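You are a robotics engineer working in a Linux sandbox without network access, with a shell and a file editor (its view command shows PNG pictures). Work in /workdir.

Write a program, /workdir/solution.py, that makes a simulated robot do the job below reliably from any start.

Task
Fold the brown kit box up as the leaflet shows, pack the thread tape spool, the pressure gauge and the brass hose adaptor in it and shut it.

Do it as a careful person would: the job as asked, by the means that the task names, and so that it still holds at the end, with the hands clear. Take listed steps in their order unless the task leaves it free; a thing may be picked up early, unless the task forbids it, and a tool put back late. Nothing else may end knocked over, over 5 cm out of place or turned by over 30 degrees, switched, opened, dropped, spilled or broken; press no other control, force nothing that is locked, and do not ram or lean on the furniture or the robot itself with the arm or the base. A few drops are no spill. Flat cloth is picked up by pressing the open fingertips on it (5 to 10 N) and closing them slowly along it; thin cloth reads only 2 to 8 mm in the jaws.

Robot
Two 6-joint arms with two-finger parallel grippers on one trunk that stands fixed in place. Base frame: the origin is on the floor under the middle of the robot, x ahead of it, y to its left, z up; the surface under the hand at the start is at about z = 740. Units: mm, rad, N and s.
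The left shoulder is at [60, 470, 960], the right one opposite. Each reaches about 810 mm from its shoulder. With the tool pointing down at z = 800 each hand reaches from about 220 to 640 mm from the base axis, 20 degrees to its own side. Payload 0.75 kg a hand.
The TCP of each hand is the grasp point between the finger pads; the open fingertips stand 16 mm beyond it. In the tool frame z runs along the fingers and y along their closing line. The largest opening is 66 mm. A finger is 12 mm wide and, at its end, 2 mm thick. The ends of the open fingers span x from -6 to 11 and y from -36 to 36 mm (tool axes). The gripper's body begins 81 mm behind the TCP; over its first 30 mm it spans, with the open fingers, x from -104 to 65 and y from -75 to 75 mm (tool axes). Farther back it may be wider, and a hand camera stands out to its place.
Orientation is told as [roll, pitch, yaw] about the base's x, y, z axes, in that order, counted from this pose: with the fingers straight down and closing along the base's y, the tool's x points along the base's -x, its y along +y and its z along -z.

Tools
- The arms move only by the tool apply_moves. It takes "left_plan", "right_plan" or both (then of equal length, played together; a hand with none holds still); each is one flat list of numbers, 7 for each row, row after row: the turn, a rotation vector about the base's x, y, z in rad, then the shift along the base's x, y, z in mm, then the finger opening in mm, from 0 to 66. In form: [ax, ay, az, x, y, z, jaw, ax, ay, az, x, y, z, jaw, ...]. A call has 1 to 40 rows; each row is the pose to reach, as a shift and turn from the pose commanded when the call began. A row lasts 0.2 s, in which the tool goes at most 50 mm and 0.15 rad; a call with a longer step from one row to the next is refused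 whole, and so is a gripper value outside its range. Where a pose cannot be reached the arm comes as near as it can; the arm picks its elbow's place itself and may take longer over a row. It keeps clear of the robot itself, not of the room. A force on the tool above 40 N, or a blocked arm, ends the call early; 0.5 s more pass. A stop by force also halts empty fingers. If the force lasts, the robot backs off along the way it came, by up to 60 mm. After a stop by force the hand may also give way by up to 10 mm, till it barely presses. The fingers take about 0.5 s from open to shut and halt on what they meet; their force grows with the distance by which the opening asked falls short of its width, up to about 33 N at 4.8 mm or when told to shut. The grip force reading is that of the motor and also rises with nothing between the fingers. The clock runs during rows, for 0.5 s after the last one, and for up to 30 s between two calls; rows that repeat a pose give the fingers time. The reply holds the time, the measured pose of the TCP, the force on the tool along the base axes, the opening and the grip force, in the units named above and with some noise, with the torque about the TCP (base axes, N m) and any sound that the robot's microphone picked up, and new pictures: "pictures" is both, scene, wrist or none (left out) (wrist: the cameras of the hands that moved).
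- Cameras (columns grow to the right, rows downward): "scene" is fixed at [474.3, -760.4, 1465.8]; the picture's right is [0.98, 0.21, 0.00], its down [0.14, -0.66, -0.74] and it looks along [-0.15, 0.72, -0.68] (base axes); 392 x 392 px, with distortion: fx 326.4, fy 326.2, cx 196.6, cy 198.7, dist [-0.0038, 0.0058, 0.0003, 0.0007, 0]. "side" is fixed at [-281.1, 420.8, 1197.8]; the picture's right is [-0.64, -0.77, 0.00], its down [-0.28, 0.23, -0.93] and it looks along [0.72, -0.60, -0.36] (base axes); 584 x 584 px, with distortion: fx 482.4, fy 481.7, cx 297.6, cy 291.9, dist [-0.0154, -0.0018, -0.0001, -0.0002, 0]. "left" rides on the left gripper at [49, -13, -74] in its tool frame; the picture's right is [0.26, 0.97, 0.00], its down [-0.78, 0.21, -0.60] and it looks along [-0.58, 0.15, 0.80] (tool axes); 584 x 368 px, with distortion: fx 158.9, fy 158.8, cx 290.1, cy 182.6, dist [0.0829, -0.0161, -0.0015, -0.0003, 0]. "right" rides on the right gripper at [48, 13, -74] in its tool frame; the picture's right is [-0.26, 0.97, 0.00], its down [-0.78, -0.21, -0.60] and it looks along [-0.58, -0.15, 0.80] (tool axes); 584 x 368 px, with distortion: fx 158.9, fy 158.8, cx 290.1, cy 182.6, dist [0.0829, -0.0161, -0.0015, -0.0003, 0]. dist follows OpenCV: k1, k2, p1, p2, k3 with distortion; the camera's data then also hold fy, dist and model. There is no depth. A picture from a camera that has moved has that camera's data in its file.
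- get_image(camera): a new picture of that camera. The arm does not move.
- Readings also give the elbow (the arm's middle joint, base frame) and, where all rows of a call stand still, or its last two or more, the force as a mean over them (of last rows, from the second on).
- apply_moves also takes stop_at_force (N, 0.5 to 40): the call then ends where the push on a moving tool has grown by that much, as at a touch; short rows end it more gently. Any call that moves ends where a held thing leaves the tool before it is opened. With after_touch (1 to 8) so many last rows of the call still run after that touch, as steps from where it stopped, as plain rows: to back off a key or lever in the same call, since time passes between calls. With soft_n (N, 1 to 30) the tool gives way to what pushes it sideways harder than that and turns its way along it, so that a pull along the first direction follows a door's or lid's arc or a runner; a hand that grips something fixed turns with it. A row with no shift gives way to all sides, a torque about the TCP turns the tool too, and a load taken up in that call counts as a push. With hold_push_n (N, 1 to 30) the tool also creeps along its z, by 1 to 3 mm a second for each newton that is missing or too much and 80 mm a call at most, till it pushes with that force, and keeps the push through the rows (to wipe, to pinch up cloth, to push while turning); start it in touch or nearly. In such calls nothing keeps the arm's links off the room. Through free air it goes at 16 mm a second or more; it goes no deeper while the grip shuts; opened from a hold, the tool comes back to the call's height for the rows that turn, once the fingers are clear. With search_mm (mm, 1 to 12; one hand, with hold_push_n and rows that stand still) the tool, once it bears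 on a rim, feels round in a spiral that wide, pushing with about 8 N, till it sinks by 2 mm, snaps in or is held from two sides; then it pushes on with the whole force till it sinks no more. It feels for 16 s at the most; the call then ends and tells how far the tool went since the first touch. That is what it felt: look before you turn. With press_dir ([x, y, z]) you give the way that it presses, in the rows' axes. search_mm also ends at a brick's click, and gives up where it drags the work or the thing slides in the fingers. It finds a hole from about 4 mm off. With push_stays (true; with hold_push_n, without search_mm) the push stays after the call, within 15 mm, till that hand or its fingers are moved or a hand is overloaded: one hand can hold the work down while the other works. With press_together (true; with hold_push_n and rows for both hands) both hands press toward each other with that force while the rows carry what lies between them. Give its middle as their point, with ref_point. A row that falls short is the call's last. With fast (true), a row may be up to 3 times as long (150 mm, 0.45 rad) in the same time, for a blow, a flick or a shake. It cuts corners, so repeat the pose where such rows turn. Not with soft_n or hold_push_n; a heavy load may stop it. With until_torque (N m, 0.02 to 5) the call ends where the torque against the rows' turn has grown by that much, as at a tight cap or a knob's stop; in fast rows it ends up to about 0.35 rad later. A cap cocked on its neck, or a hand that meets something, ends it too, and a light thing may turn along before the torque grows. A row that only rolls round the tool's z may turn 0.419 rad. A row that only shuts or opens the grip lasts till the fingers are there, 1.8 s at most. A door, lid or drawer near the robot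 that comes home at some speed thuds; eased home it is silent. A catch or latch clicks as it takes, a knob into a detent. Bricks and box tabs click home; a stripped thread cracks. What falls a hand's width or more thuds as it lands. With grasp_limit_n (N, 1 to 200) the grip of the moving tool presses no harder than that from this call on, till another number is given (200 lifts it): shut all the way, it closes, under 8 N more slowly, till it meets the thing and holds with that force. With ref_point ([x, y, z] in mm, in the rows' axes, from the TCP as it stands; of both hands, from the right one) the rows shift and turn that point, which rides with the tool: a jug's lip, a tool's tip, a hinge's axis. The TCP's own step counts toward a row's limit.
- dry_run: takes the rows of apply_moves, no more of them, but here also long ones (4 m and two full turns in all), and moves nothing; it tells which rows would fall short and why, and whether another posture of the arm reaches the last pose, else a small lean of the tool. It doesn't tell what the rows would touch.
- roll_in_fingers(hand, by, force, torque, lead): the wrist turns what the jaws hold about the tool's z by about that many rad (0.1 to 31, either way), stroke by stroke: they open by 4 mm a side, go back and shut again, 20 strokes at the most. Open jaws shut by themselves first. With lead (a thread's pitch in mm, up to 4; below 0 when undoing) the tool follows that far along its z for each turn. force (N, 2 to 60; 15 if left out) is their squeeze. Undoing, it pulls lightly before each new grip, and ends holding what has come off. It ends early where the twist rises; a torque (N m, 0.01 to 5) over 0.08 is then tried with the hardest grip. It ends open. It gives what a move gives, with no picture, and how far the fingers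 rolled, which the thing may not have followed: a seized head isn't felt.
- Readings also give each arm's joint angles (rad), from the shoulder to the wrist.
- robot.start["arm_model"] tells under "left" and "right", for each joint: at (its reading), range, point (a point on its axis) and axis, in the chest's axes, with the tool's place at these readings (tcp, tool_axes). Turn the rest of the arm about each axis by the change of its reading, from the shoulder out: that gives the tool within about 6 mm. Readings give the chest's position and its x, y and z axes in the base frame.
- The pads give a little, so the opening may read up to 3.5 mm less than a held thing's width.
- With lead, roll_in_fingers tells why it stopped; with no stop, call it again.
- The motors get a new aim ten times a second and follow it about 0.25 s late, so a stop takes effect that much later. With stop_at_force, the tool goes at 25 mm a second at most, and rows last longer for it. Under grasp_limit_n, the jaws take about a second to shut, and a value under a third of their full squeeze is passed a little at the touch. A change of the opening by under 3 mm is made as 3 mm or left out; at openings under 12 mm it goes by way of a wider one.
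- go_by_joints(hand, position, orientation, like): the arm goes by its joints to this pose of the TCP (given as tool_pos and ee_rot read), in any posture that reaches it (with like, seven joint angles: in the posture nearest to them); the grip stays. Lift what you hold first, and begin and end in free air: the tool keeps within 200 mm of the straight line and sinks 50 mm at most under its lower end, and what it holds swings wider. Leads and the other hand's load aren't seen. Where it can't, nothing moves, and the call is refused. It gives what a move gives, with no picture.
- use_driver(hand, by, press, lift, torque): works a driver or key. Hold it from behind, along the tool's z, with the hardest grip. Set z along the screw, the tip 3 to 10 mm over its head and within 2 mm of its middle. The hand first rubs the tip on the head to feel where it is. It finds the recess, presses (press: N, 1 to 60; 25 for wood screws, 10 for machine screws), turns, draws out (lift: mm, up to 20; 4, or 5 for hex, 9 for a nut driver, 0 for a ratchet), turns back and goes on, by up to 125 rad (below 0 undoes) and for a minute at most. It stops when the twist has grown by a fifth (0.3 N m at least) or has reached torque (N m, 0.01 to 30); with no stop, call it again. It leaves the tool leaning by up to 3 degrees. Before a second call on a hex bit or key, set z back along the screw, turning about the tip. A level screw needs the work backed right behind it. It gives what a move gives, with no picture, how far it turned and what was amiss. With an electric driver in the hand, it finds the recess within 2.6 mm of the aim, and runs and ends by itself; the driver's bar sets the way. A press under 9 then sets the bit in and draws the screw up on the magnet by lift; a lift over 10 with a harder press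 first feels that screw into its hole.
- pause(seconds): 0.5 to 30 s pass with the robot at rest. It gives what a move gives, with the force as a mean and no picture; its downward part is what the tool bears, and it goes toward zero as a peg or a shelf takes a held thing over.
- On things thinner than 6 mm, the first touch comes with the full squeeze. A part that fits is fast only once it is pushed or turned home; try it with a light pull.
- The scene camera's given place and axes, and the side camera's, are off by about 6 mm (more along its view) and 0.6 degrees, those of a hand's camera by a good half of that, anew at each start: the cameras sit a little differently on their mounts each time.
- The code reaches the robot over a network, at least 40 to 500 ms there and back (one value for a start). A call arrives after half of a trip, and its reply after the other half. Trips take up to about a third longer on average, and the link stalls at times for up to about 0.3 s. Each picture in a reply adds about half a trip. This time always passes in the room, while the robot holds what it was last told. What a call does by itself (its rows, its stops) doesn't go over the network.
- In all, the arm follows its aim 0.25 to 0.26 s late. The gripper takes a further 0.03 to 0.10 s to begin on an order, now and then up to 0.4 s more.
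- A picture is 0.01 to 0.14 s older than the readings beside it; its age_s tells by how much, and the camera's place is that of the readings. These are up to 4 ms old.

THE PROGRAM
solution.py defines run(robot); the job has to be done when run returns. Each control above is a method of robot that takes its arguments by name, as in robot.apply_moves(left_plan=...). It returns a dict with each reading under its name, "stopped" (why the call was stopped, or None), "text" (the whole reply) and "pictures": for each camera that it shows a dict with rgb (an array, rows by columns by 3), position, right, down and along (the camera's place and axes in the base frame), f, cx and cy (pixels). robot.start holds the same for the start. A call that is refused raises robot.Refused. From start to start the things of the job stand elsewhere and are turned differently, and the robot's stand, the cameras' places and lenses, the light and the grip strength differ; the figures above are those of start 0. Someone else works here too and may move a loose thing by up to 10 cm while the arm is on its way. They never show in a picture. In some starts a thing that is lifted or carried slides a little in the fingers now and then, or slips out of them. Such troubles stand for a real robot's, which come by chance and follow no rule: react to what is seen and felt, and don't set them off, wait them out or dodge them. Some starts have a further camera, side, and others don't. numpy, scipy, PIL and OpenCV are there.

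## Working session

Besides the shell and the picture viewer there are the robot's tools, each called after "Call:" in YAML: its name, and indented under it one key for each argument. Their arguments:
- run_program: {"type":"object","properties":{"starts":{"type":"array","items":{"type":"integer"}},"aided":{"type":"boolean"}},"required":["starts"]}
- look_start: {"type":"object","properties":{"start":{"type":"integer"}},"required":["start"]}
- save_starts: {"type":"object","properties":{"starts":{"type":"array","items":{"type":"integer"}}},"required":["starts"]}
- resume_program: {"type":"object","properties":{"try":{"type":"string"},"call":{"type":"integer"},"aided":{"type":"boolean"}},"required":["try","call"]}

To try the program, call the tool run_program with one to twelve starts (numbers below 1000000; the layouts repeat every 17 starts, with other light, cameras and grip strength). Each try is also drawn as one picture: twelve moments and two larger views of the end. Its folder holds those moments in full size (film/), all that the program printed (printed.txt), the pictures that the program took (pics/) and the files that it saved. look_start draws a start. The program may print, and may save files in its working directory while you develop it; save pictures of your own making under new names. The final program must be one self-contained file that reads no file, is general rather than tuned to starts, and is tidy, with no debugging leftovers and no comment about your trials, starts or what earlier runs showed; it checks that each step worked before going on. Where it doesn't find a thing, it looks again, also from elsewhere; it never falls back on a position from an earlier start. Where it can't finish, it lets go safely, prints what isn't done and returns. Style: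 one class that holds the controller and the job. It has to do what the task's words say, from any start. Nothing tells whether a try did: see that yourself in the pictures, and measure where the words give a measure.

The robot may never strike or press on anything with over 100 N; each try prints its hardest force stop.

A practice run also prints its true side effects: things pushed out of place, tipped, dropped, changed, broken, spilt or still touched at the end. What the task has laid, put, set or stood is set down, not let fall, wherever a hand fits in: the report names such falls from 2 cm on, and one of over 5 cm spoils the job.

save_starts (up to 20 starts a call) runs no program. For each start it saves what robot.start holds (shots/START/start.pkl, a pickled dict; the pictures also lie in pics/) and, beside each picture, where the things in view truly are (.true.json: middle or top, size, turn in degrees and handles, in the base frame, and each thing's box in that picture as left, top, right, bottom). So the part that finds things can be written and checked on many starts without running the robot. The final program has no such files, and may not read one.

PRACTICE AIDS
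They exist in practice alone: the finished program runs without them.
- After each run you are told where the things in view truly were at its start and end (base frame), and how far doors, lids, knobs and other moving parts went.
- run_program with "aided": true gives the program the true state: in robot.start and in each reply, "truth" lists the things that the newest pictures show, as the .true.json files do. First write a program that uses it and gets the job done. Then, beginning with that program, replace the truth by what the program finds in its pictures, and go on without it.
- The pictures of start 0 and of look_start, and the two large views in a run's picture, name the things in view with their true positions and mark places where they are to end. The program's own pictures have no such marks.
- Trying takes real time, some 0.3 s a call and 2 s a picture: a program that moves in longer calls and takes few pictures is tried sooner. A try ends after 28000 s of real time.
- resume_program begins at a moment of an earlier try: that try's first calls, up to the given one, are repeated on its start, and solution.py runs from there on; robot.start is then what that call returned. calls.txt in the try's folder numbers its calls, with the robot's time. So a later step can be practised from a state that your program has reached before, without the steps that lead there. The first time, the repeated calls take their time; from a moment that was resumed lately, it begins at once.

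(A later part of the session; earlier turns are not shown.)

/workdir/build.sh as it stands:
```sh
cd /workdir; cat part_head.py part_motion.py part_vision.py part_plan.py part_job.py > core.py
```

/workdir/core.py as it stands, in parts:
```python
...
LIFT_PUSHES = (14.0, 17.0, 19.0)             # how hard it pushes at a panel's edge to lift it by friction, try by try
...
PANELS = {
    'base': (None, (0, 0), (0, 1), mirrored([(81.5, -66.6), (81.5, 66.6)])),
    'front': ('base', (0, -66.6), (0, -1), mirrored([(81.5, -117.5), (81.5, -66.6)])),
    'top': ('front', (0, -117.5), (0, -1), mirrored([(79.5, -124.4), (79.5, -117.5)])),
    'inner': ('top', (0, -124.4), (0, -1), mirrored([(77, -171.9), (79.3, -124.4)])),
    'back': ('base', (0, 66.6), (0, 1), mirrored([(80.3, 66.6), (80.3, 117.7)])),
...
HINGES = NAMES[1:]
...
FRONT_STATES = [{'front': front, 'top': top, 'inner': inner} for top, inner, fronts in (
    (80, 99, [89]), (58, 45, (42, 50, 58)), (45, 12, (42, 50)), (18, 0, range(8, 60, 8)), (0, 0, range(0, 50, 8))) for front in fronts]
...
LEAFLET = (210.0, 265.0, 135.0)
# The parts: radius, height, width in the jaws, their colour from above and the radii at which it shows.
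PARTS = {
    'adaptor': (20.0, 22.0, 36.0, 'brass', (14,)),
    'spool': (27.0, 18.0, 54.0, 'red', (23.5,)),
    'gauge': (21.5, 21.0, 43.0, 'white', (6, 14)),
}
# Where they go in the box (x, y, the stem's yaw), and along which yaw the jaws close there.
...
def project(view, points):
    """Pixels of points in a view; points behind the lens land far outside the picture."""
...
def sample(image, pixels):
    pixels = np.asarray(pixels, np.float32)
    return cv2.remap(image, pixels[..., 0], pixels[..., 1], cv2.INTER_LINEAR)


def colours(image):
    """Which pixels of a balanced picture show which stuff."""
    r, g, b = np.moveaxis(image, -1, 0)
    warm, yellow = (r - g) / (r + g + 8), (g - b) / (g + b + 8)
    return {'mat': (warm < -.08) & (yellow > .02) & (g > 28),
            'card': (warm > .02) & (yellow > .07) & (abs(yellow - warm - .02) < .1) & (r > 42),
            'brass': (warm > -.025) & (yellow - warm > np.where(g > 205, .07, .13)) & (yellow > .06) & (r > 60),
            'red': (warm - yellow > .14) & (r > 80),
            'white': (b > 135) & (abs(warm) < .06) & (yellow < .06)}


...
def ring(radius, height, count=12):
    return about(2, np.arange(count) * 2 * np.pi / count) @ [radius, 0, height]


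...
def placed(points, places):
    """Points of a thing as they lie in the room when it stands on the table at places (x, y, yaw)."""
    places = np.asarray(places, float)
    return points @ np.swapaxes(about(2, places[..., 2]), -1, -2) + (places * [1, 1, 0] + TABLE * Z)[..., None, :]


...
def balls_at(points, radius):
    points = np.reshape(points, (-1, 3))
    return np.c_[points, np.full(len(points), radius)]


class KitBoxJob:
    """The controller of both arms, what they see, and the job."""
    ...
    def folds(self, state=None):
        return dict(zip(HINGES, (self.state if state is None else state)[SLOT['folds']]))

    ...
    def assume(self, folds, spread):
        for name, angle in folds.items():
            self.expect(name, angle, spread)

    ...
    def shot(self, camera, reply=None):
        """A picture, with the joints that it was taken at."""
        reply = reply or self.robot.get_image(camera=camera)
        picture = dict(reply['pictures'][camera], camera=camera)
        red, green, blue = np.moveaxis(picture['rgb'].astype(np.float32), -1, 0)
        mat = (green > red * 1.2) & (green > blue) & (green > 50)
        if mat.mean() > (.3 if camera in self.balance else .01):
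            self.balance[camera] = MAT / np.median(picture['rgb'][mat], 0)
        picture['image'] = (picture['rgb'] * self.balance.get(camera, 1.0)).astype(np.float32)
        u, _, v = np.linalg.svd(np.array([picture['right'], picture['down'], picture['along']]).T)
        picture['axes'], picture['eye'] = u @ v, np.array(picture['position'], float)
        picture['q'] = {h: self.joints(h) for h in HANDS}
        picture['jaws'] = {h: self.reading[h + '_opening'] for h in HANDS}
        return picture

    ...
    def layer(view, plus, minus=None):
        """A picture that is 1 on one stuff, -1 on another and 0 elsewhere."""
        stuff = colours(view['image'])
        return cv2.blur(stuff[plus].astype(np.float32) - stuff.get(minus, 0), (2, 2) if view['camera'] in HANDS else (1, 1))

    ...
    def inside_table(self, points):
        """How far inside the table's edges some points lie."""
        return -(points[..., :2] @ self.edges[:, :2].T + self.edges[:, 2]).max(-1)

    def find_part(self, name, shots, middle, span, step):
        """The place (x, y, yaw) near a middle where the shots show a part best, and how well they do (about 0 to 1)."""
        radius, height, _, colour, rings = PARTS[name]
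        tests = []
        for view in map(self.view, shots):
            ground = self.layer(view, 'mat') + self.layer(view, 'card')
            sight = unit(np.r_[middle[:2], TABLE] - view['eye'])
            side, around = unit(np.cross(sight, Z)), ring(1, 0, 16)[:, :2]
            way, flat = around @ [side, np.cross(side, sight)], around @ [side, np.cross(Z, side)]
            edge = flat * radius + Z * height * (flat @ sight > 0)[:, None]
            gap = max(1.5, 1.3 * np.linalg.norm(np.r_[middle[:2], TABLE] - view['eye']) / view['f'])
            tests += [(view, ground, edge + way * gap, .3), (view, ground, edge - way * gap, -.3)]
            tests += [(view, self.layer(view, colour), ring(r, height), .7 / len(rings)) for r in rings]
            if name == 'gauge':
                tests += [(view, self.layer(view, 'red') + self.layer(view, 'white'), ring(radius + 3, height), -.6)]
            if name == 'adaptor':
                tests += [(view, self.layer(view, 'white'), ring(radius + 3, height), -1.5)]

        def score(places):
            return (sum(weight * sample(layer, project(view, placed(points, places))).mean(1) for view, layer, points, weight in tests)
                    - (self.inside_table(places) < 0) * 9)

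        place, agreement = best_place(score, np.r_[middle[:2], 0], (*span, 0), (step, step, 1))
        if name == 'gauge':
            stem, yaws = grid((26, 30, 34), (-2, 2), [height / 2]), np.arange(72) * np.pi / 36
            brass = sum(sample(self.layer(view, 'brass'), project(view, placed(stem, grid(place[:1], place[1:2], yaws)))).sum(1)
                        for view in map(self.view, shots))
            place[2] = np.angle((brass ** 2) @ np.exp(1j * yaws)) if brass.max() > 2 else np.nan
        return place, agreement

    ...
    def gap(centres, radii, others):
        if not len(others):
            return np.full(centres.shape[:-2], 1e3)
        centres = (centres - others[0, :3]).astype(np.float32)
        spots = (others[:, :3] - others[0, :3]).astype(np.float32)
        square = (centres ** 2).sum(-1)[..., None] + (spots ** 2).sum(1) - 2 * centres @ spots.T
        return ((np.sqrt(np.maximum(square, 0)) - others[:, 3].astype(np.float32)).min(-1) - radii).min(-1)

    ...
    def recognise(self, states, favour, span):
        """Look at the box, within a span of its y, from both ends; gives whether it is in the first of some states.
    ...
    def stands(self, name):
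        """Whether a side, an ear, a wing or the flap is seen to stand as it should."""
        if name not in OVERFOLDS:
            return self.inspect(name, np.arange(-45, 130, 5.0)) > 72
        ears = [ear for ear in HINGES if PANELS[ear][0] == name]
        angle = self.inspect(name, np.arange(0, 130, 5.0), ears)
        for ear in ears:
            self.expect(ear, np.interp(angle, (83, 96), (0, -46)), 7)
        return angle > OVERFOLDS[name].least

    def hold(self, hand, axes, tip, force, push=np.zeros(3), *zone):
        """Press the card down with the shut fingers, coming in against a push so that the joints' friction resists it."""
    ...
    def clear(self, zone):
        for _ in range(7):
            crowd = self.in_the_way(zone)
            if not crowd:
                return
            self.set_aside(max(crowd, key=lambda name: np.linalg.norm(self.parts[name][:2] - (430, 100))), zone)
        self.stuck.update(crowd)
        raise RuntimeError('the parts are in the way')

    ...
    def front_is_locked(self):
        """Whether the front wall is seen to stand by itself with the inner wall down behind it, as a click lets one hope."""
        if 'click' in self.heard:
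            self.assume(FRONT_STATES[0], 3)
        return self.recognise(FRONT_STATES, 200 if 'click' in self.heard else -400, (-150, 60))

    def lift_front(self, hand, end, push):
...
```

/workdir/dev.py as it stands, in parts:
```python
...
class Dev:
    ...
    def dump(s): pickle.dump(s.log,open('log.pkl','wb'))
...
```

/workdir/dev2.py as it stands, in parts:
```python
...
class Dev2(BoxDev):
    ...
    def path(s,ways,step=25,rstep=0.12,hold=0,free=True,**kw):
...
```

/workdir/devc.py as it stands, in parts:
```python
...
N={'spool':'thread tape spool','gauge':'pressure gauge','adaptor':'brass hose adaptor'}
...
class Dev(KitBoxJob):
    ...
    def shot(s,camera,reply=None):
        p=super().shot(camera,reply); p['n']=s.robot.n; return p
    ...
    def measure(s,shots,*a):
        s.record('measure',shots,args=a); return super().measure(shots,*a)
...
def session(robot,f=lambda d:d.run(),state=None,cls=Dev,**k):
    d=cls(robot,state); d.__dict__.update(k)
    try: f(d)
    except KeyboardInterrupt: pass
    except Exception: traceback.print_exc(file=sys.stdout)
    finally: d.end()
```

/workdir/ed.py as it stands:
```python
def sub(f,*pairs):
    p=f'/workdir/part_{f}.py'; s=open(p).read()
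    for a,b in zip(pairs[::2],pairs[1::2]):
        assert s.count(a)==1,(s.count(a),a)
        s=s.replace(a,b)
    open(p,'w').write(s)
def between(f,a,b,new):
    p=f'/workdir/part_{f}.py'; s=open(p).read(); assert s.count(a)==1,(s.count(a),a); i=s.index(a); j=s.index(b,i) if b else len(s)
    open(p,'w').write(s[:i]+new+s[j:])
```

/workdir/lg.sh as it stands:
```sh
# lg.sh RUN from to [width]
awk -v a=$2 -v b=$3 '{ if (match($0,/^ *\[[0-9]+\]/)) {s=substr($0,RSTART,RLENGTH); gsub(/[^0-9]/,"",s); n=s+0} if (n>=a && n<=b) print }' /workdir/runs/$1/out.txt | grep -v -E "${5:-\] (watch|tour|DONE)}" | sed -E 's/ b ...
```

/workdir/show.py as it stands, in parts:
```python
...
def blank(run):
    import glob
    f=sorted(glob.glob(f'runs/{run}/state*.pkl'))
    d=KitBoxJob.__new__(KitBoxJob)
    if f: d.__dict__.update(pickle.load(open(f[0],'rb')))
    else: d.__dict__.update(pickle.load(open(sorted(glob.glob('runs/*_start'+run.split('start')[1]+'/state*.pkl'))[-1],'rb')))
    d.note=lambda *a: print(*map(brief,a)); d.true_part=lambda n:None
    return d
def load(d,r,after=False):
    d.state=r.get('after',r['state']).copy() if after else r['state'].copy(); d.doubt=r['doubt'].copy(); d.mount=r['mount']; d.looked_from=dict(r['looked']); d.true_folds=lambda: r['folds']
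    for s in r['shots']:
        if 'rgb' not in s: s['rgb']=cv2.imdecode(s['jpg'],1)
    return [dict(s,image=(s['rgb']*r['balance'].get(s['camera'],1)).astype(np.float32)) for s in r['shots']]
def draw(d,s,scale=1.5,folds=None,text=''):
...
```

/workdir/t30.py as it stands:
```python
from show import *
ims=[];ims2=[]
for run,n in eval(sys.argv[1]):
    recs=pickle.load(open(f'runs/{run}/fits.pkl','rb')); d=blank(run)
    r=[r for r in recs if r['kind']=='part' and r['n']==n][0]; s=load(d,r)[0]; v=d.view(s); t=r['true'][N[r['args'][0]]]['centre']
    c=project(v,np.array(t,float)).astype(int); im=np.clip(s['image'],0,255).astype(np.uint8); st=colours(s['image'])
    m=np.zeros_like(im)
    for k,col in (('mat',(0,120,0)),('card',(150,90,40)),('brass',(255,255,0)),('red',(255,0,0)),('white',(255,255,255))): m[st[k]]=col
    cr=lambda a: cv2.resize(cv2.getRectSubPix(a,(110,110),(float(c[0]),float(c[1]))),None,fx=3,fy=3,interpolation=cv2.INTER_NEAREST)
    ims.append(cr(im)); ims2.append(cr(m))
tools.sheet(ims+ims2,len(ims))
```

View /workdir/v/b.png

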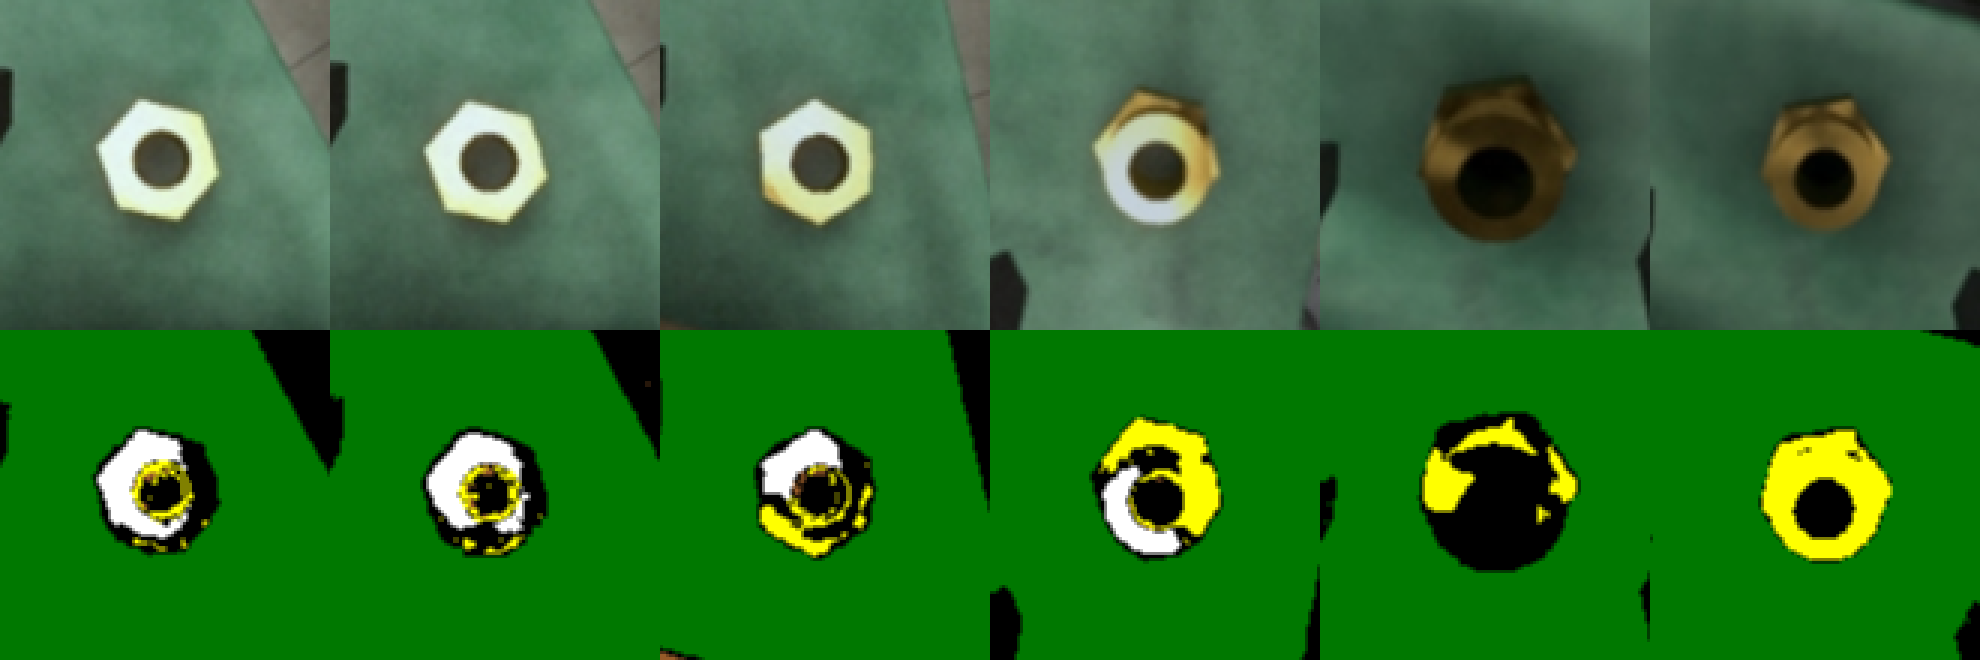

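View /workdir/v/a.png

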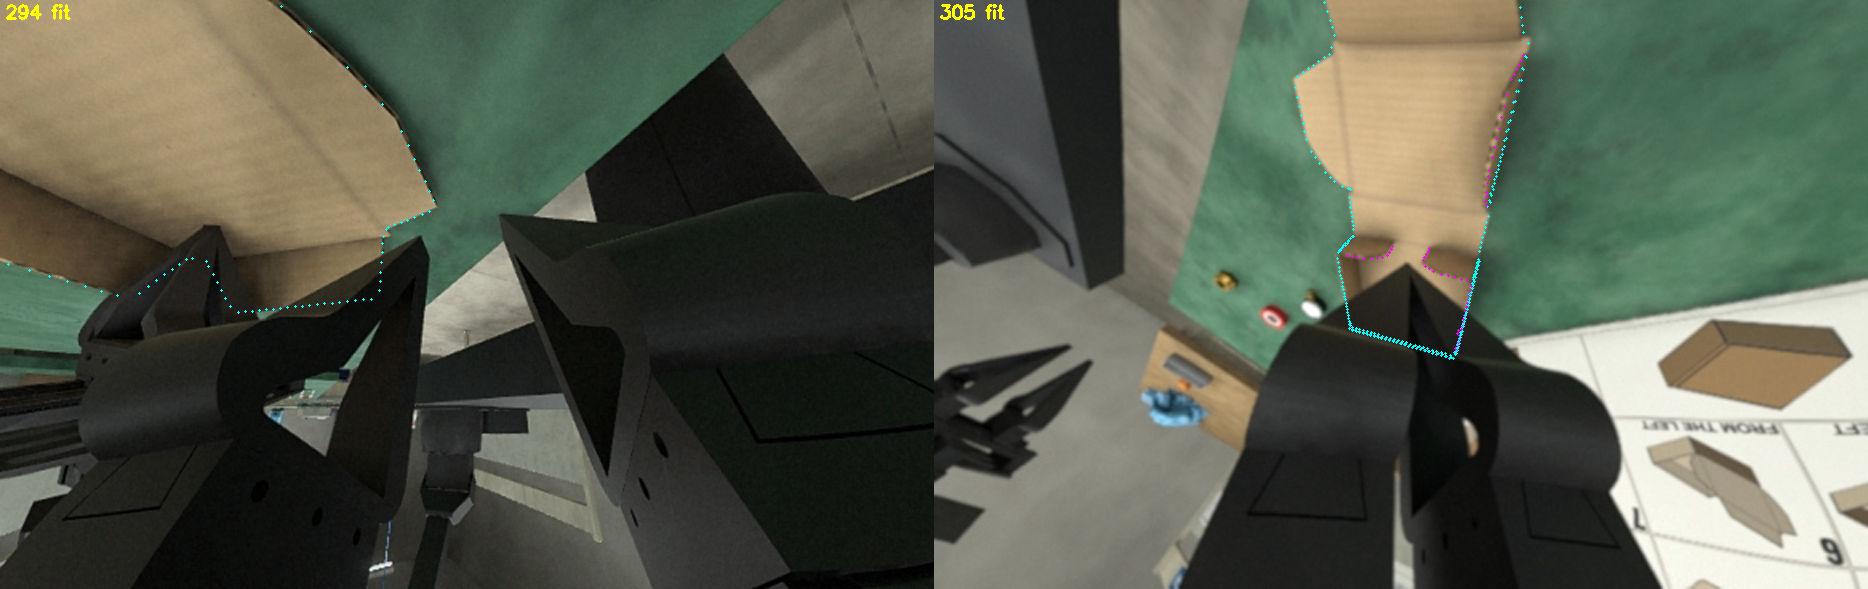

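```bash
cd /workdir; cp core.py core_old.py; cat > e13.py <<'E'
from ed import *
sub('head','''# The parts: radius, height, width in the jaws, their colour from above and the radii at which it shows.
PARTS = {
    'adaptor': (20.0, 22.0, 36.0, 'brass', (14,)),
    'spool': (27.0, 18.0, 54.0, 'red', (23.5,)),
    'gauge': (21.5, 21.0, 43.0, 'white', (6, 14)),
}''','''# The parts: radius, height, width in the jaws, and what speaks for or against them on their top: stuff, radius, weight.
PARTS = {
    'adaptor': (20.0, 22.0, 36.0, (('polish', 13.5, .7), ('white', 4, -.7), ('white', 25, -1.5), ('red', 23, -1.5))),
    'spool': (27.0, 18.0, 54.0, (('red', 23.5, .7),)),
    'gauge': (21.5, 21.0, 43.0, (('white', 6, .35), ('white', 14, .35), ('dark', 5, -.5), ('white', 26, -1.2), ('red', 24.5, -.6))),
}''',
'''    return {'mat': (warm < -.08) & (yellow > .02) & (g > 28),
            'card': (warm > .02) & (yellow > .07) & (abs(yellow - warm - .02) < .1) & (r > 42),
            'brass': (warm > -.025) & (yellow - warm > np.where(g > 205, .07, .13)) & (yellow > .06) & (r > 60),
''','''    brass = ((warm > -.025) & (yellow - warm > np.where(g > 205, .07, .13)) & (yellow > .06) & (r > 60)
             | (warm > .04) & (yellow - warm > .17) & (r > 26))
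    return {'mat': (warm < -.08) & (yellow > .02) & (g > 28),
            'card': (warm > .02) & (yellow > .07) & (abs(yellow - warm - .02) < .1) & (r > 42),
            'brass': brass,
            'polish': brass | (g > 190) & (abs(warm) < .04),
            'dark': (r < 85) & (g < 85),
''')
sub('vision','''        radius, height, _, colour, rings = PARTS[name]
''','''        radius, height, _, marks = PARTS[name]
''','''            tests += [(view, self.layer(view, colour), ring(r, height), .7 / len(rings)) for r in rings]
            if name == 'gauge':
                tests += [(view, self.layer(view, 'red') + self.layer(view, 'white'), ring(radius + 3, height), -.6)]
            if name == 'adaptor':
                tests += [(view, self.layer(view, 'white'), ring(radius + 3, height), -1.5)]
''','''            tests += [(view, self.layer(view, stuff), ring(r, height), weight) for stuff, r, weight in marks]
''','''            return (sum(weight * sample(layer, project(view, placed(points, places))).mean(1) for view, layer, points, weight in tests)
                    - (self.inside_table(places) < 0) * 9)
''','''            free = self.gap(places[:, None] * [1, 1, 0], 0, balls_at(self.obstacles * [1, 1, 0], 0)) > radius
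            return (sum(weight * sample(layer, project(view, placed(points, places))).mean(1) for view, layer, points, weight in tests)
                    - 9 * ~(free & (self.inside_table(places) > 0)))
''')
E
python3 e13.py; sh build.sh; cat > t31.py <<'E'
from show import *
import core_old, glob
def go(d,name,sh,a):
    mid=np.array(a[0]) if len(a)>0 else np.array((450,0)); span=a[1] if len(a)>1 else (280,640)
    p,_=d.find_part(name,sh,mid,span,6); return d.find_part(name,sh,p,(8,8),2)
out=[]
for run in sorted(x.split('/')[1] for r in sys.argv[2:] for x in glob.glob(f'runs/{r}*')):
    try: recs=pickle.load(open(f'runs/{run}/fits.pkl','rb')); d=blank(run)
    except Exception as e: continue
    o=core_old.KitBoxJob.__new__(core_old.KitBoxJob); seen=set()
    for r in recs:
        if r['kind']!='part': continue
        name=r['args'][0]; t=r['true'].get(N[name])
        if not t or name=='spool': continue
        key=(name,len(r['shots']),r['shots'][0]['camera'],tuple(np.round(t['centre'],-1)),tuple(np.round(r['shots'][0]['eye'],-1)))
        if key in seen: continue
        seen.add(key); sh=load(d,r); d.edges=r['edges']; o.__dict__.update(d.__dict__)
        tc=np.array(t['centre'][:2])-(8*np.array([np.cos(np.radians(t['yaw']-90)),np.sin(np.radians(t['yaw']-90))]) if name=='gauge' else 0)
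        (p,s),(q,u)=go(o,name,sh,r['args'][1:]),go(d,name,sh,r['args'][1:])
        out.append((run,r['n'],name,len(sh),sh[0]['camera'],np.hypot(*(p[:2]-tc)),s,np.hypot(*(q[:2]-tc)),u,np.isnan(p[2]),np.isnan(q[2])))
    del recs
pickle.dump(out,open(sys.argv[1],'wb'))
E
(python3 t31.py p062.pkl 062 063 & python3 t31.py p064.pkl 064; wait); cat > t32.py <<'E'
import pickle,numpy as np
o=pickle.load(open('p062.pkl','rb'))+pickle.load(open('p064.pkl','rb'))
for name in('adaptor','gauge'):
  for kind,f in (('hand',lambda r:r[3]==1 and r[4] in('left','right')),('fixed',lambda r:r[3]<=2 and r[4] not in('left','right')),('many',lambda r:r[3]>2)):
    R=[r for r in o if r[2]==name and f(r)]
    for lab,i in (('old',5),('new',7)):
        good=[r[i+1] for r in R if r[i]<15]; bad=[r[i+1] for r in R if r[i]>=15]
        print(name,kind,lab,len(good),'err %.1f'%np.mean([r[i] for r in R if r[i]<15]),'good',np.percentile(good,[0,5,25,50]).round(2),'bad',np.sort(bad)[::-1][:8].round(2),'nan',sum(r[9+(i==7)] for r in R))
for r in o:
    if (r[7]>=15 and r[8]>.5) or (r[7]<15 and r[8]<.58 and r[3]==1): print(r[0],r[1],r[2],r[3],r[4],np.round(r[5:9],2))
E
python3 t32.py
```

```text
adaptor hand old 113 err 5.9 good [0.34 0.49 0.69 0.81] bad [0.31 0.3  0.27 0.26 0.26 0.25 0.24 0.22] nan 0
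adaptor hand new 122 err 5.7 good [0.34 0.67 0.83 0.85] bad [0.26 0.  ] nan 0
adaptor fixed old 19 err 6.1 good [0.85 0.86 1.14 1.36] bad [0.] nan 0
adaptor fixed new 17 err 6.7 good [0.85 0.9  1.28 1.54] bad [1.45 1.34 0.  ] nan 0
adaptor many old 20 err 5.5 good [2.17 2.17 4.38 5.01] bad [] nan 0
adaptor many new 20 err 5.1 good [2.33 3.13 4.57 6.1 ] bad [] nan 0
gauge hand old 101 err 5.8 good [0.42 0.81 0.83 0.86] bad [0.82 0.82 0.81 0.81 0.8  0.8  0.8  0.61] nan 22
gauge hand new 101 err 5.8 good [0.41 0.81 0.83 0.86] bad [0.82 0.82 0.81 0.81 0.8  0.8  0.8  0.43] nan 22
gauge fixed old 12 err 5.0 good [0.04 0.51 0.9  1.62] bad [0.83 0.  ] nan 4
gauge fixed new 12 err 4.5 good [0.04 0.51 0.9  1.62] bad [0.2 0. ] nan 4
gauge many old 17 err 5.0 good [4.24 4.39 4.93 5.64] bad [4.03 4.02 1.26 0.87] nan 3
gauge many new 19 err 4.7 good [0.33 2.5  4.02 5.65] bad [2.39 0.35] nan 2
062_start21 26 gauge 1 right [16.26  0.82 16.26  0.82]
062_start21 45 gauge 1 right [15.7   0.82 15.7   0.82]
062_start21 60 gauge 1 right [15.84  0.8  15.84  0.8 ]
062_start21 79 gauge 1 right [19.97  0.8  19.97  0.8 ]
062_start21 250 gauge 1 right [12.16  0.42  7.42  0.41]
062_start24 14 gauge 10 scene [16.34  4.03 15.54  2.39]
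063_start21 26 gauge 1 right [19.65  0.81 19.65  0.81]
063_start21 36 adaptor 2 scene [ 5.61  1.29 15.23  1.45]
063_start21 44 gauge 1 right [16.75  0.81 16.75  0.81]
064_start18 355 gauge 1 right [16.25  0.8  16.25  0.8 ]
064_start23 432 adaptor 2 scene [ 4.53  1.15 15.25  1.34]
064_start23 488 adaptor 1 left [5.06 0.34 6.35 0.47]
064_start23 546 adaptor 1 left [96.57  0.19  5.36  0.34]
```

```bash
cd /workdir; sed -i "s/('brass',(255,255,0)),('red',(255,0,0)),('white',(255,255,255))/('red',(255,0,0)),('white',(255,255,255)),('polish',(255,255,0))/" t30.py; python3 t30.py "[('064_start23',488),('064_start23',546),('062_start21',250),('064_start23',432),('064_start30',73)]"; sh lg.sh 064_start23 485 490 170; sh lg.sh 064_start23 543 548 170
```

```text
[486] part adaptor (408.7 -108.9 0) 1 2 (398 -97 -3.1)
[487] part adaptor (401.6 -97.3 0) 0.6 1 (398 -97 -3.1)
[488] part adaptor (400.9 -92.9 0) 0.3 1 (398 -97 -3.1)
[489] part adaptor (401.8 -93.8 0) 0.3 1 (398 -97 -3.1)
[543] part adaptor (400.2 -89.2 0) 0.3 1 (397 -92 -3.1)
[545] part adaptor (404.2 -98.3 0) 1.1 2 (397 -92 -3.1)
[546] part adaptor (335.3 -24.3 0) 0.2 1 (397 -92 -3.1)
[548] part adaptor (402.6 -97.7 0) 1 2 (397 -92 -3.1)
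```

View /workdir/v/a.png

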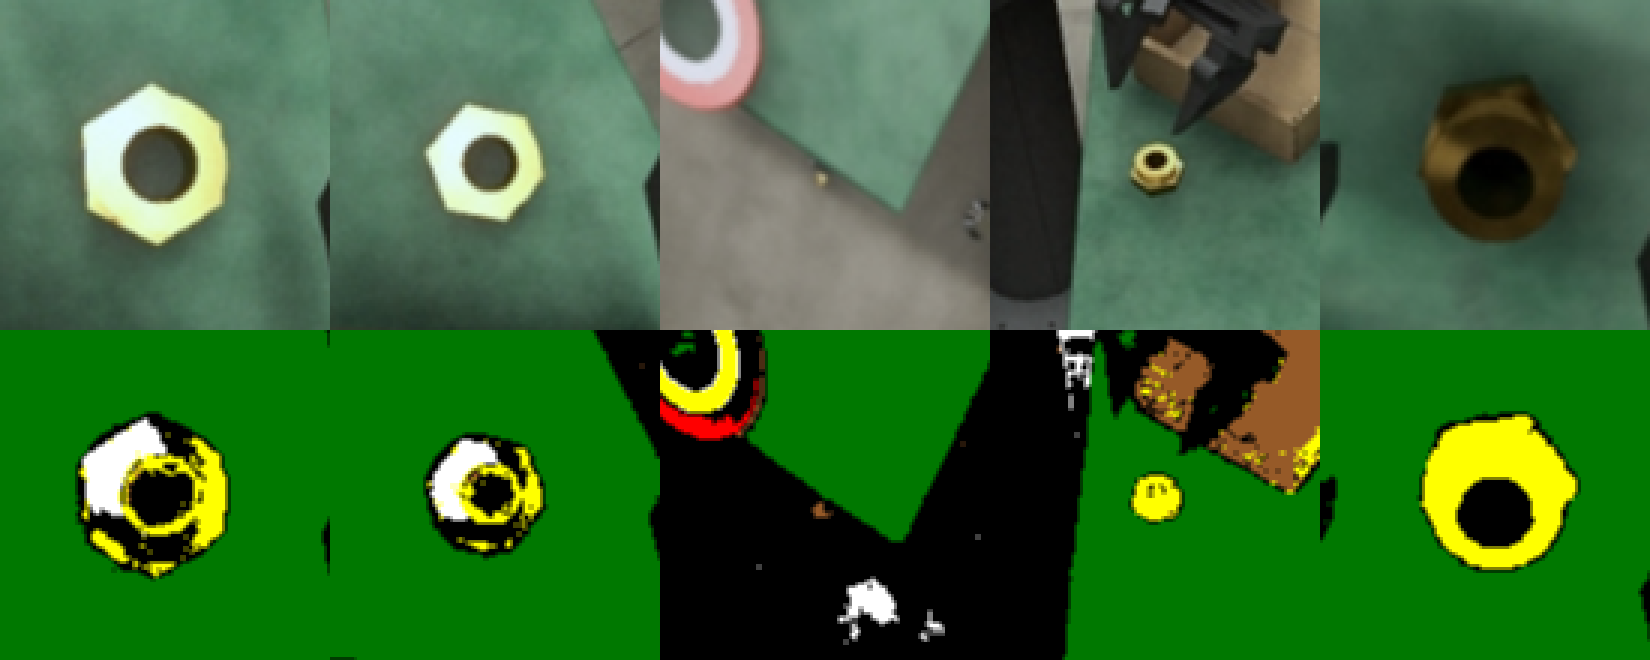

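```bash
cd /workdir; cat > e14.py <<'E'
from ed import *
sub('head',"""            'polish': brass | (g > 190) & (abs(warm) < .04),""","""            'polish': brass | (g > 165) & (abs(warm + .015) < .055),""",
"""            'red': (warm - yellow > .14) & (r > 80),""","""            'red': ((warm - yellow > .14) | (warm > .06) & (yellow < .03)) & (r > 80),""")
sub('vision',"""        picture['image'] = (picture['rgb'] * self.balance.get(camera, 1.0)).astype(np.float32)
""","""        gain = self.balance.get(camera, np.ones(3))
        picture['image'] = np.minimum(picture['rgb'] * gain, 250 * gain.min()).astype(np.float32)
""")
sub('job','''        """Whether the front wall is seen to stand by itself with the inner wall down behind it, as a click lets one hope."""
        if 'click' in self.heard:
            self.assume(FRONT_STATES[0], 3)
        return self.recognise(FRONT_STATES, 200 if 'click' in self.heard else -400, (-150, 60))
''','''        """Whether the tabs have clicked and the front wall is seen to stand; without a click it stands by friction alone."""
        clicked = 'click' in self.heard
        if clicked:
            self.assume(FRONT_STATES[0], 3)
        return self.recognise(FRONT_STATES, 200 if clicked else -400, (-150, 60)) and clicked
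''','''        ears = [ear for ear in HINGES if PANELS[ear][0] == name]
        for push in LIFT_PUSHES:
            if self.folds()[name] > 9:
                break
''','''        ears = [ear for ear in HINGES if PANELS[ear][0] == name]
        if self.folds()[name] > 3:
            self.measure([self.shot(hand, self.reading)], name, np.arange(0, 89, 4.0), ears)
        for push in LIFT_PUSHES:
            if self.folds()[name] > 12:
                break
''','''        for _ in range(7):
            try:
                if trouble:''','''        for _ in range(10):
            try:
                if trouble:''')
E
python3 e14.py; sh build.sh; sed -i "s/image=(s\['rgb'\]\*r\['balance'\].get(s\['camera'\],1)).astype/image=np.minimum(s['rgb']*r['balance'].get(s['camera'],np.ones(3)),250*r['balance'].get(s['camera'],np.ones(3)).min()).astype/" show.py; sed -i "s/if not t or name=='spool': continue/if not t: continue/" t31.py; sed -i "s/for name in('adaptor','gauge')/for name in('adaptor','gauge','spool')/" t32.py; (python3 t31.py p062.pkl 062 063 & python3 t31.py p064.pkl 064; wait); python3 t32.py | grep -v "gauge 1 right \[1"; grep -hE "\] (lifted|rest|pressed)" runs/06[24]_*/out.txt | python3 -c "
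import sys,re
import numpy as np
L=[]
for l in sys.stdin:
    m=re.search(r'rest .*[{ ](side.|wing.|flap):\[([-\d.]+) ([-\d.]+)',l)
    if m: L.append((m[1][:4],float(m[2]),float(m[3])))
for k in('side','wing','flap'): print(k,sorted((round(b),round(a)) for n,a,b in L if n==k))
"
```

```text
adaptor hand old 120 err 5.7 good [0.27 0.48 0.65 0.8 ] bad [0.26 0.25 0.   0.  ] nan 0
adaptor hand new 122 err 5.6 good [0.69 0.81 0.83 0.85] bad [0.21 0.  ] nan 0
adaptor fixed old 19 err 5.2 good [0.85 0.86 1.18 1.38] bad [0.] nan 0
adaptor fixed new 17 err 6.6 good [0.85 0.9  1.29 1.54] bad [1.45 1.34 0.  ] nan 0
adaptor many old 20 err 5.2 good [1.92 2.6  4.4  5.08] bad [] nan 0
adaptor many new 20 err 4.9 good [2.33 3.13 5.04 6.38] bad [] nan 0
gauge hand old 101 err 5.8 good [0.42 0.81 0.83 0.86] bad [0.82 0.82 0.81 0.81 0.8  0.8  0.8  0.61] nan 22
gauge hand new 101 err 5.8 good [0.41 0.81 0.83 0.86] bad [0.82 0.82 0.81 0.81 0.8  0.8  0.8  0.43] nan 22
gauge fixed old 12 err 5.0 good [0.04 0.51 0.9  1.62] bad [0.83 0.  ] nan 4
gauge fixed new 12 err 4.5 good [0.04 0.51 0.9  1.62] bad [0.2 0. ] nan 4
gauge many old 17 err 5.0 good [4.24 4.39 4.93 5.64] bad [4.03 4.02 1.26 0.87] nan 3
gauge many new 19 err 4.7 good [0.33 2.5  4.02 5.65] bad [2.39 0.35] nan 2
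spool hand old 105 err 4.7 good [0.74 0.83 0.88 0.92] bad [0.] nan 0
spool hand new 105 err 4.7 good [0.8  0.84 0.89 0.92] bad [0.] nan 0
spool fixed old 13 err 4.7 good [0.18 0.61 1.29 1.56] bad [] nan 0
spool fixed new 13 err 4.8 good [0.24 0.63 1.41 1.61] bad [] nan 0
spool many old 19 err 5.0 good [2.94 3.64 5.44 6.34] bad [] nan 0
spool many new 19 err 5.0 good [3.22 3.87 5.61 6.42] bad [] nan 0
062_start24 14 gauge 10 scene [16.34  4.03 15.54  2.39]
063_start21 36 adaptor 2 scene [ 5.61  1.29 15.23  1.45]
064_start23 432 adaptor 2 scene [ 4.62  1.19 15.25  1.34]
side [(9, 9), (10, 8), (10, 10), (10, 11), (11, 11), (11, 12), (12, 10), (12, 11), (12, 11), (13, 6), (13, 18), (14, 14), (14, 14), (15, 15), (15, 16), (15, 18), (16, 16), (16, 17), (16, 17), (16, 17), (16, 17), (16, 18), (16, 18), (16, 20), (17, 20), (17, 37), (18, 18), (18, 18), (18, 23), (20, 22), (20, 25), (24, 0), (34, 39), (96, 89), (96, 89)]
wing [(-1, 7), (9, 7), (9, 7), (10, 7), (10, 8), (10, 8), (11, 7), (11, 10), (11, 10), (12, 13), (13, 12), (13, 17), (14, 15), (15, 11), (15, 15), (16, 14), (16, 16), (16, 16), (16, 18), (17, 12), (17, 15), (17, 16), (17, 16), (17, 16), (17, 19), (17, 22), (17, 40), (18, 16), (18, 19), (19, 25), (21, 22), (22, 21), (23, 30), (26, 29), (31, 35)]
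flap [(13, 13), (14, 15), (15, 15), (15, 16), (15, 16), (16, 16), (16, 16), (17, 16), (17, 17), (17, 17), (18, 18), (20, 20), (20, 27), (26, 30)]
```

```bash
cd /workdir; cat > solution.py <<'E'
import sys; sys.path.insert(0,'/workdir')
from devc import *
def job(d):
    d.done.remove('lock the front wall'); d.heard=''; d.run()
def run(robot):
    st='/workdir/runs/064_start19/state228.pkl' if robot.start['time_s']>620 else '/workdir/runs/064_start26/state229.pkl'
    session(robot, job, state=st, probing=True, until=lambda d:'raise the lid' in d.done or (d.reading['time_s']>760 and 'lock the front wall' in d.done and '19' in st))
E
```

```text
(no output)
```

Call:
resume_program:
  try: "064_start19"
  call: 228
  aided: true

```text
start 19: the program ran to its end; ended at 763 s after 30 calls; force stops 0; side effects: none; picture: runs/065_start19/film.png
truly, at the start (base frame, mm): brown kit box middle [425.0, 62.0, 741.0], turned 22.0 degrees; thread tape spool middle [266.0, -308.0, 749.0], turned 54.0 degrees; brown kit box inside top [425.0, 64.0, 743.0], turned 22.0 degrees; pressure gauge middle [513.0, -219.0, 750.0], turned -68.0 degrees; brass hose adaptor middle [422.0, -228.0, 751.0], turned -55.0 degrees; brown kit box left back ear middle [291.0, 106.0, 741.0], turned to 0.0 degrees (shut 90.0, open 0.0); brown kit box back wall middle [390.0, 148.0, 741.0], turned to -0.0 degrees (shut 90.0, open 0.0); brown kit box left side middle [326.0, 22.0, 741.0], turned to -0.0 degrees (shut 90.0, open 0.0); brown kit box left lid wing middle [267.0, 194.0, 741.0], turned to 0.0 degrees (shut 90.0, open 0.0); brown kit box lid middle [357.0, 228.0, 741.0], turned to -0.0 degrees (shut 90.0, open 0.0); brown kit box left front ear middle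 [362.0, -64.0, 741.0], turned to -0.0 degrees (shut 90.0, open 0.0); brown kit box front wall middle [460.0, -23.0, 741.0], turned to -0.0 degrees (shut 90.0, open 0.0); brown kit box right back ear middle [489.0, 188.0, 741.0], turned to 0.0 degrees (shut 90.0, open 0.0); brown kit box right side middle [524.0, 103.0, 741.0], turned to -0.0 degrees (shut 90.0, open 0.0); brown kit box wall top middle [471.0, -50.0, 741.0], turned to -0.0 degrees (shut 90.0, open 0.0); brown kit box right lid wing middle [444.0, 267.0, 741.0], turned to 0.0 degrees (shut 90.0, open 0.0)
truly, at the end (base frame, mm): brown kit box middle [323.0, -39.0, 742.0], turned -9.0 degrees; thread tape spool middle [400.0, -407.0, 749.0], turned 26.0 degrees; brown kit box inside top [323.0, -37.0, 743.0], turned -9.0 degrees; pressure gauge middle [513.0, -219.0, 750.0], turned -68.0 degrees; brass hose adaptor middle [422.0, -228.0, 751.0], turned -55.0 degrees; brown kit box right back ear middle [385.0, 18.0, 766.0], turned to 86.3 degrees (shut 90.0, open 0.0); brown kit box left back ear middle [281.0, 34.0, 767.0], turned to 85.6 degrees (shut 90.0, open 0.0); brown kit box back wall middle [337.0, 53.0, 742.0], turned to -0.0 degrees (shut 90.0, open 0.0); brown kit box right side middle [403.0, -51.0, 767.0], turned to 91.4 degrees (shut 90.0, open 0.0); brown kit box left side middle [243.0, -26.0, 767.0], turned to 90.2 degrees (shut 90.0, open 0.0); brown kit box lid middle [350.0, 139.0, 741.0], turned to 0.0 degrees (shut 90.0, open 0.0); brown kit box wall top middle [314.0, -101.0, 793.0], turned to 82.0 degrees (shut 90.0, open 0.0); brown kit box inner wall middle [314.0, -98.0, 768.0], turned to 97.2 degrees (shut 90.0, open 0.0); brown kit box front wall middle [313.0, -105.0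, 767.0], turned to 89.5 degrees (shut 90.0, open 0.0); brown kit box right lid wing middle [445.0, 127.0, 742.0], turned to 0.5 degrees (shut 90.0, open 0.0); brown kit box left lid wing middle [256.0, 156.0, 742.0], turned to 0.1 degrees (shut 90.0, open 0.0)
truly, parts that move: brown kit box left back ear turns from 90 (shut) to 0 (open) degrees: 0 at the start, -58.8 to 146.9 on the way, 85.6 at the end; brown kit box back wall turns from 90 (shut) to 0 (open) degrees: -0 at the start, -4.7 to 1.6 on the way, -0 at the end; brown kit box left side turns from 90 (shut) to 0 (open) degrees: -0 at the start, -0 to 154.8 on the way, 90.2 at the end; brown kit box left lid wing turns from 90 (shut) to 0 (open) degrees: 0 at the start, 0 to 0.1 on the way, 0.1 at the end; brown kit box lid turns from 90 (shut) to 0 (open) degrees: -0 at the start, -0.1 to 3.9 on the way, 0 at the end; brown kit box left front ear turns from 90 (shut) to 0 (open) degrees: -0 at the start, -58.8 to 147.7 on the way, 89.6 at the end; brown kit box front wall turns from 90 (shut) to 0 (open) degrees: -0 at the start, -2.9 to 90.5 on the way, 89.5 at the end; brown kit box right back ear turns from 90 (shut) to 0 (open) degrees: 0 at the start, -74.3 to 148.3 on the way, 86.3 at the end
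```

Call:
resume_program:
  try: "064_start26"
  call: 229
  aided: true

```text
start 26: the program ran to its end; ended at 886 s after 126 calls; force stops 0; side effects: none; picture: runs/066_start26/film.png
truly, at the start (base frame, mm): brown kit box middle [432.0, 16.0, 741.0], turned -5.0 degrees; thread tape spool middle [454.0, -380.0, 749.0], turned 156.0 degrees; brown kit box inside top [432.0, 17.0, 743.0], turned -5.0 degrees; pressure gauge middle [481.0, -247.0, 750.0], turned -133.0 degrees; brass hose adaptor middle [342.0, -387.0, 751.0], turned -171.0 degrees; brown kit box left side middle [325.0, 26.0, 741.0], turned to -0.0 degrees (shut 90.0, open 0.0); brown kit box left front ear middle [317.0, -66.0, 741.0], turned to -0.0 degrees (shut 90.0, open 0.0); brown kit box left back ear middle [334.0, 117.0, 741.0], turned to 0.0 degrees (shut 90.0, open 0.0); brown kit box front wall middle [423.0, -76.0, 741.0], turned to -0.0 degrees (shut 90.0, open 0.0); brown kit box wall top middle [421.0, -105.0, 741.0], turned to -0.0 degrees (shut 90.0, open 0.0); brown kit box back wall middle [441.0, 108.0, 741.0], turned to -0.0 degrees (shut 90.0, open 0.0); brown kit box inner wall middle [418.0, -133.0, 741.0], turned to -0.0 degrees (shut 90.0, open 0.0); brown kit box left lid wing middle [354.0, 206.0, 741.0], turned to 0.0 degrees (shut 90.0, open 0.0); brown kit box lid middle [449.0, 194.0, 741.0], turned to -0.0 degrees (shut 90.0, open 0.0); brown kit box right side middle [539.0, 6.0, 741.0], turned to -0.0 degrees (shut 90.0, open 0.0); brown kit box right front ear middle [530.0, -86.0, 741.0], turned to -0.0 degrees (shut 90.0, open 0.0)
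truly, at the end (base frame, mm): brown kit box middle [416.0, 8.0, 741.0], turned 0.0 degrees; thread tape spool middle [454.0, -380.0, 749.0], turned 156.0 degrees; brown kit box inside top [416.0, 10.0, 743.0], turned 0.0 degrees; pressure gauge middle [481.0, -247.0, 750.0], turned -133.0 degrees; brass hose adaptor middle [342.0, -387.0, 751.0], turned -171.0 degrees; brown kit box wall top middle [416.0, -55.0, 793.0], turned to 81.2 degrees (shut 90.0, open 0.0); brown kit box inner wall middle [416.0, -52.0, 768.0], turned to 97.9 degrees (shut 90.0, open 0.0); brown kit box front wall middle [416.0, -59.0, 767.0], turned to 89.5 degrees (shut 90.0, open 0.0); brown kit box left side middle [335.0, 9.0, 767.0], turned to 91.2 degrees (shut 90.0, open 0.0); brown kit box left back ear middle [364.0, 73.0, 766.0], turned to 87.8 degrees (shut 90.0, open 0.0); brown kit box right side middle [498.0, 7.0, 767.0], turned to 90.2 degrees (shut 90.0, open 0.0); brown kit box right back ear middle [470.0, 72.0, 767.0], turned to 86.6 degrees (shut 90.0, open 0.0); brown kit box back wall middle [417.0, 99.0, 749.0], turned to 17.5 degrees (shut 90.0, open 0.0); brown kit box lid flap middle [418.0, 247.0, 814.0], turned to 56.2 degrees (shut 90.0, open 0.0); brown kit box lid middle [418.0, 182.0, 775.0], turned to -0.1 degrees (shut 90.0, open 0.0); brown kit box right lid wing middle [492.0, 179.0, 794.0], turned to 99.0 degrees (shut 90.0, open 0.0)
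truly, parts that move: brown kit box left side turns from 90 (shut) to 0 (open) degrees: -0 at the start, -0 to 160 on the way, 91.2 at the end; brown kit box left front ear turns from 90 (shut) to 0 (open) degrees: -0 at the start, -75.7 to 147 on the way, 89.6 at the end; brown kit box left back ear turns from 90 (shut) to 0 (open) degrees: 0 at the start, -75.6 to 149.7 on the way, 87.8 at the end; brown kit box front wall turns from 90 (shut) to 0 (open) degrees: -0 at the start, -5.7 to 90.5 on the way, 89.5 at the end; brown kit box wall top turns from 90 (shut) to 0 (open) degrees: -0 at the start, -0 to 98 on the way, 81.2 at the end; brown kit box back wall turns from 90 (shut) to 0 (open) degrees: -0 at the start, -5.1 to 48.6 on the way, 17.5 at the end; brown kit box inner wall turns from 90 (shut) to 0 (open) degrees: -0 at the start, -0.1 to 109.3 on the way, 97.9 at the end; brown kit box left lid wing turns from 90 (shut) to 0 (open) degrees: 0 at the start, 0 to 161 on the way, 96 at the end
```

```bash
cd /workdir; cat > solution.py <<'E'
import sys; sys.path.insert(0,'/workdir')
from devc import *
def run(robot): session(robot, probing=True)
E
cp solution.py devsol.py; rm -rf runs/0[0-5]*/pics runs/06[0-1]*/pics
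```

```text
(no output)
```

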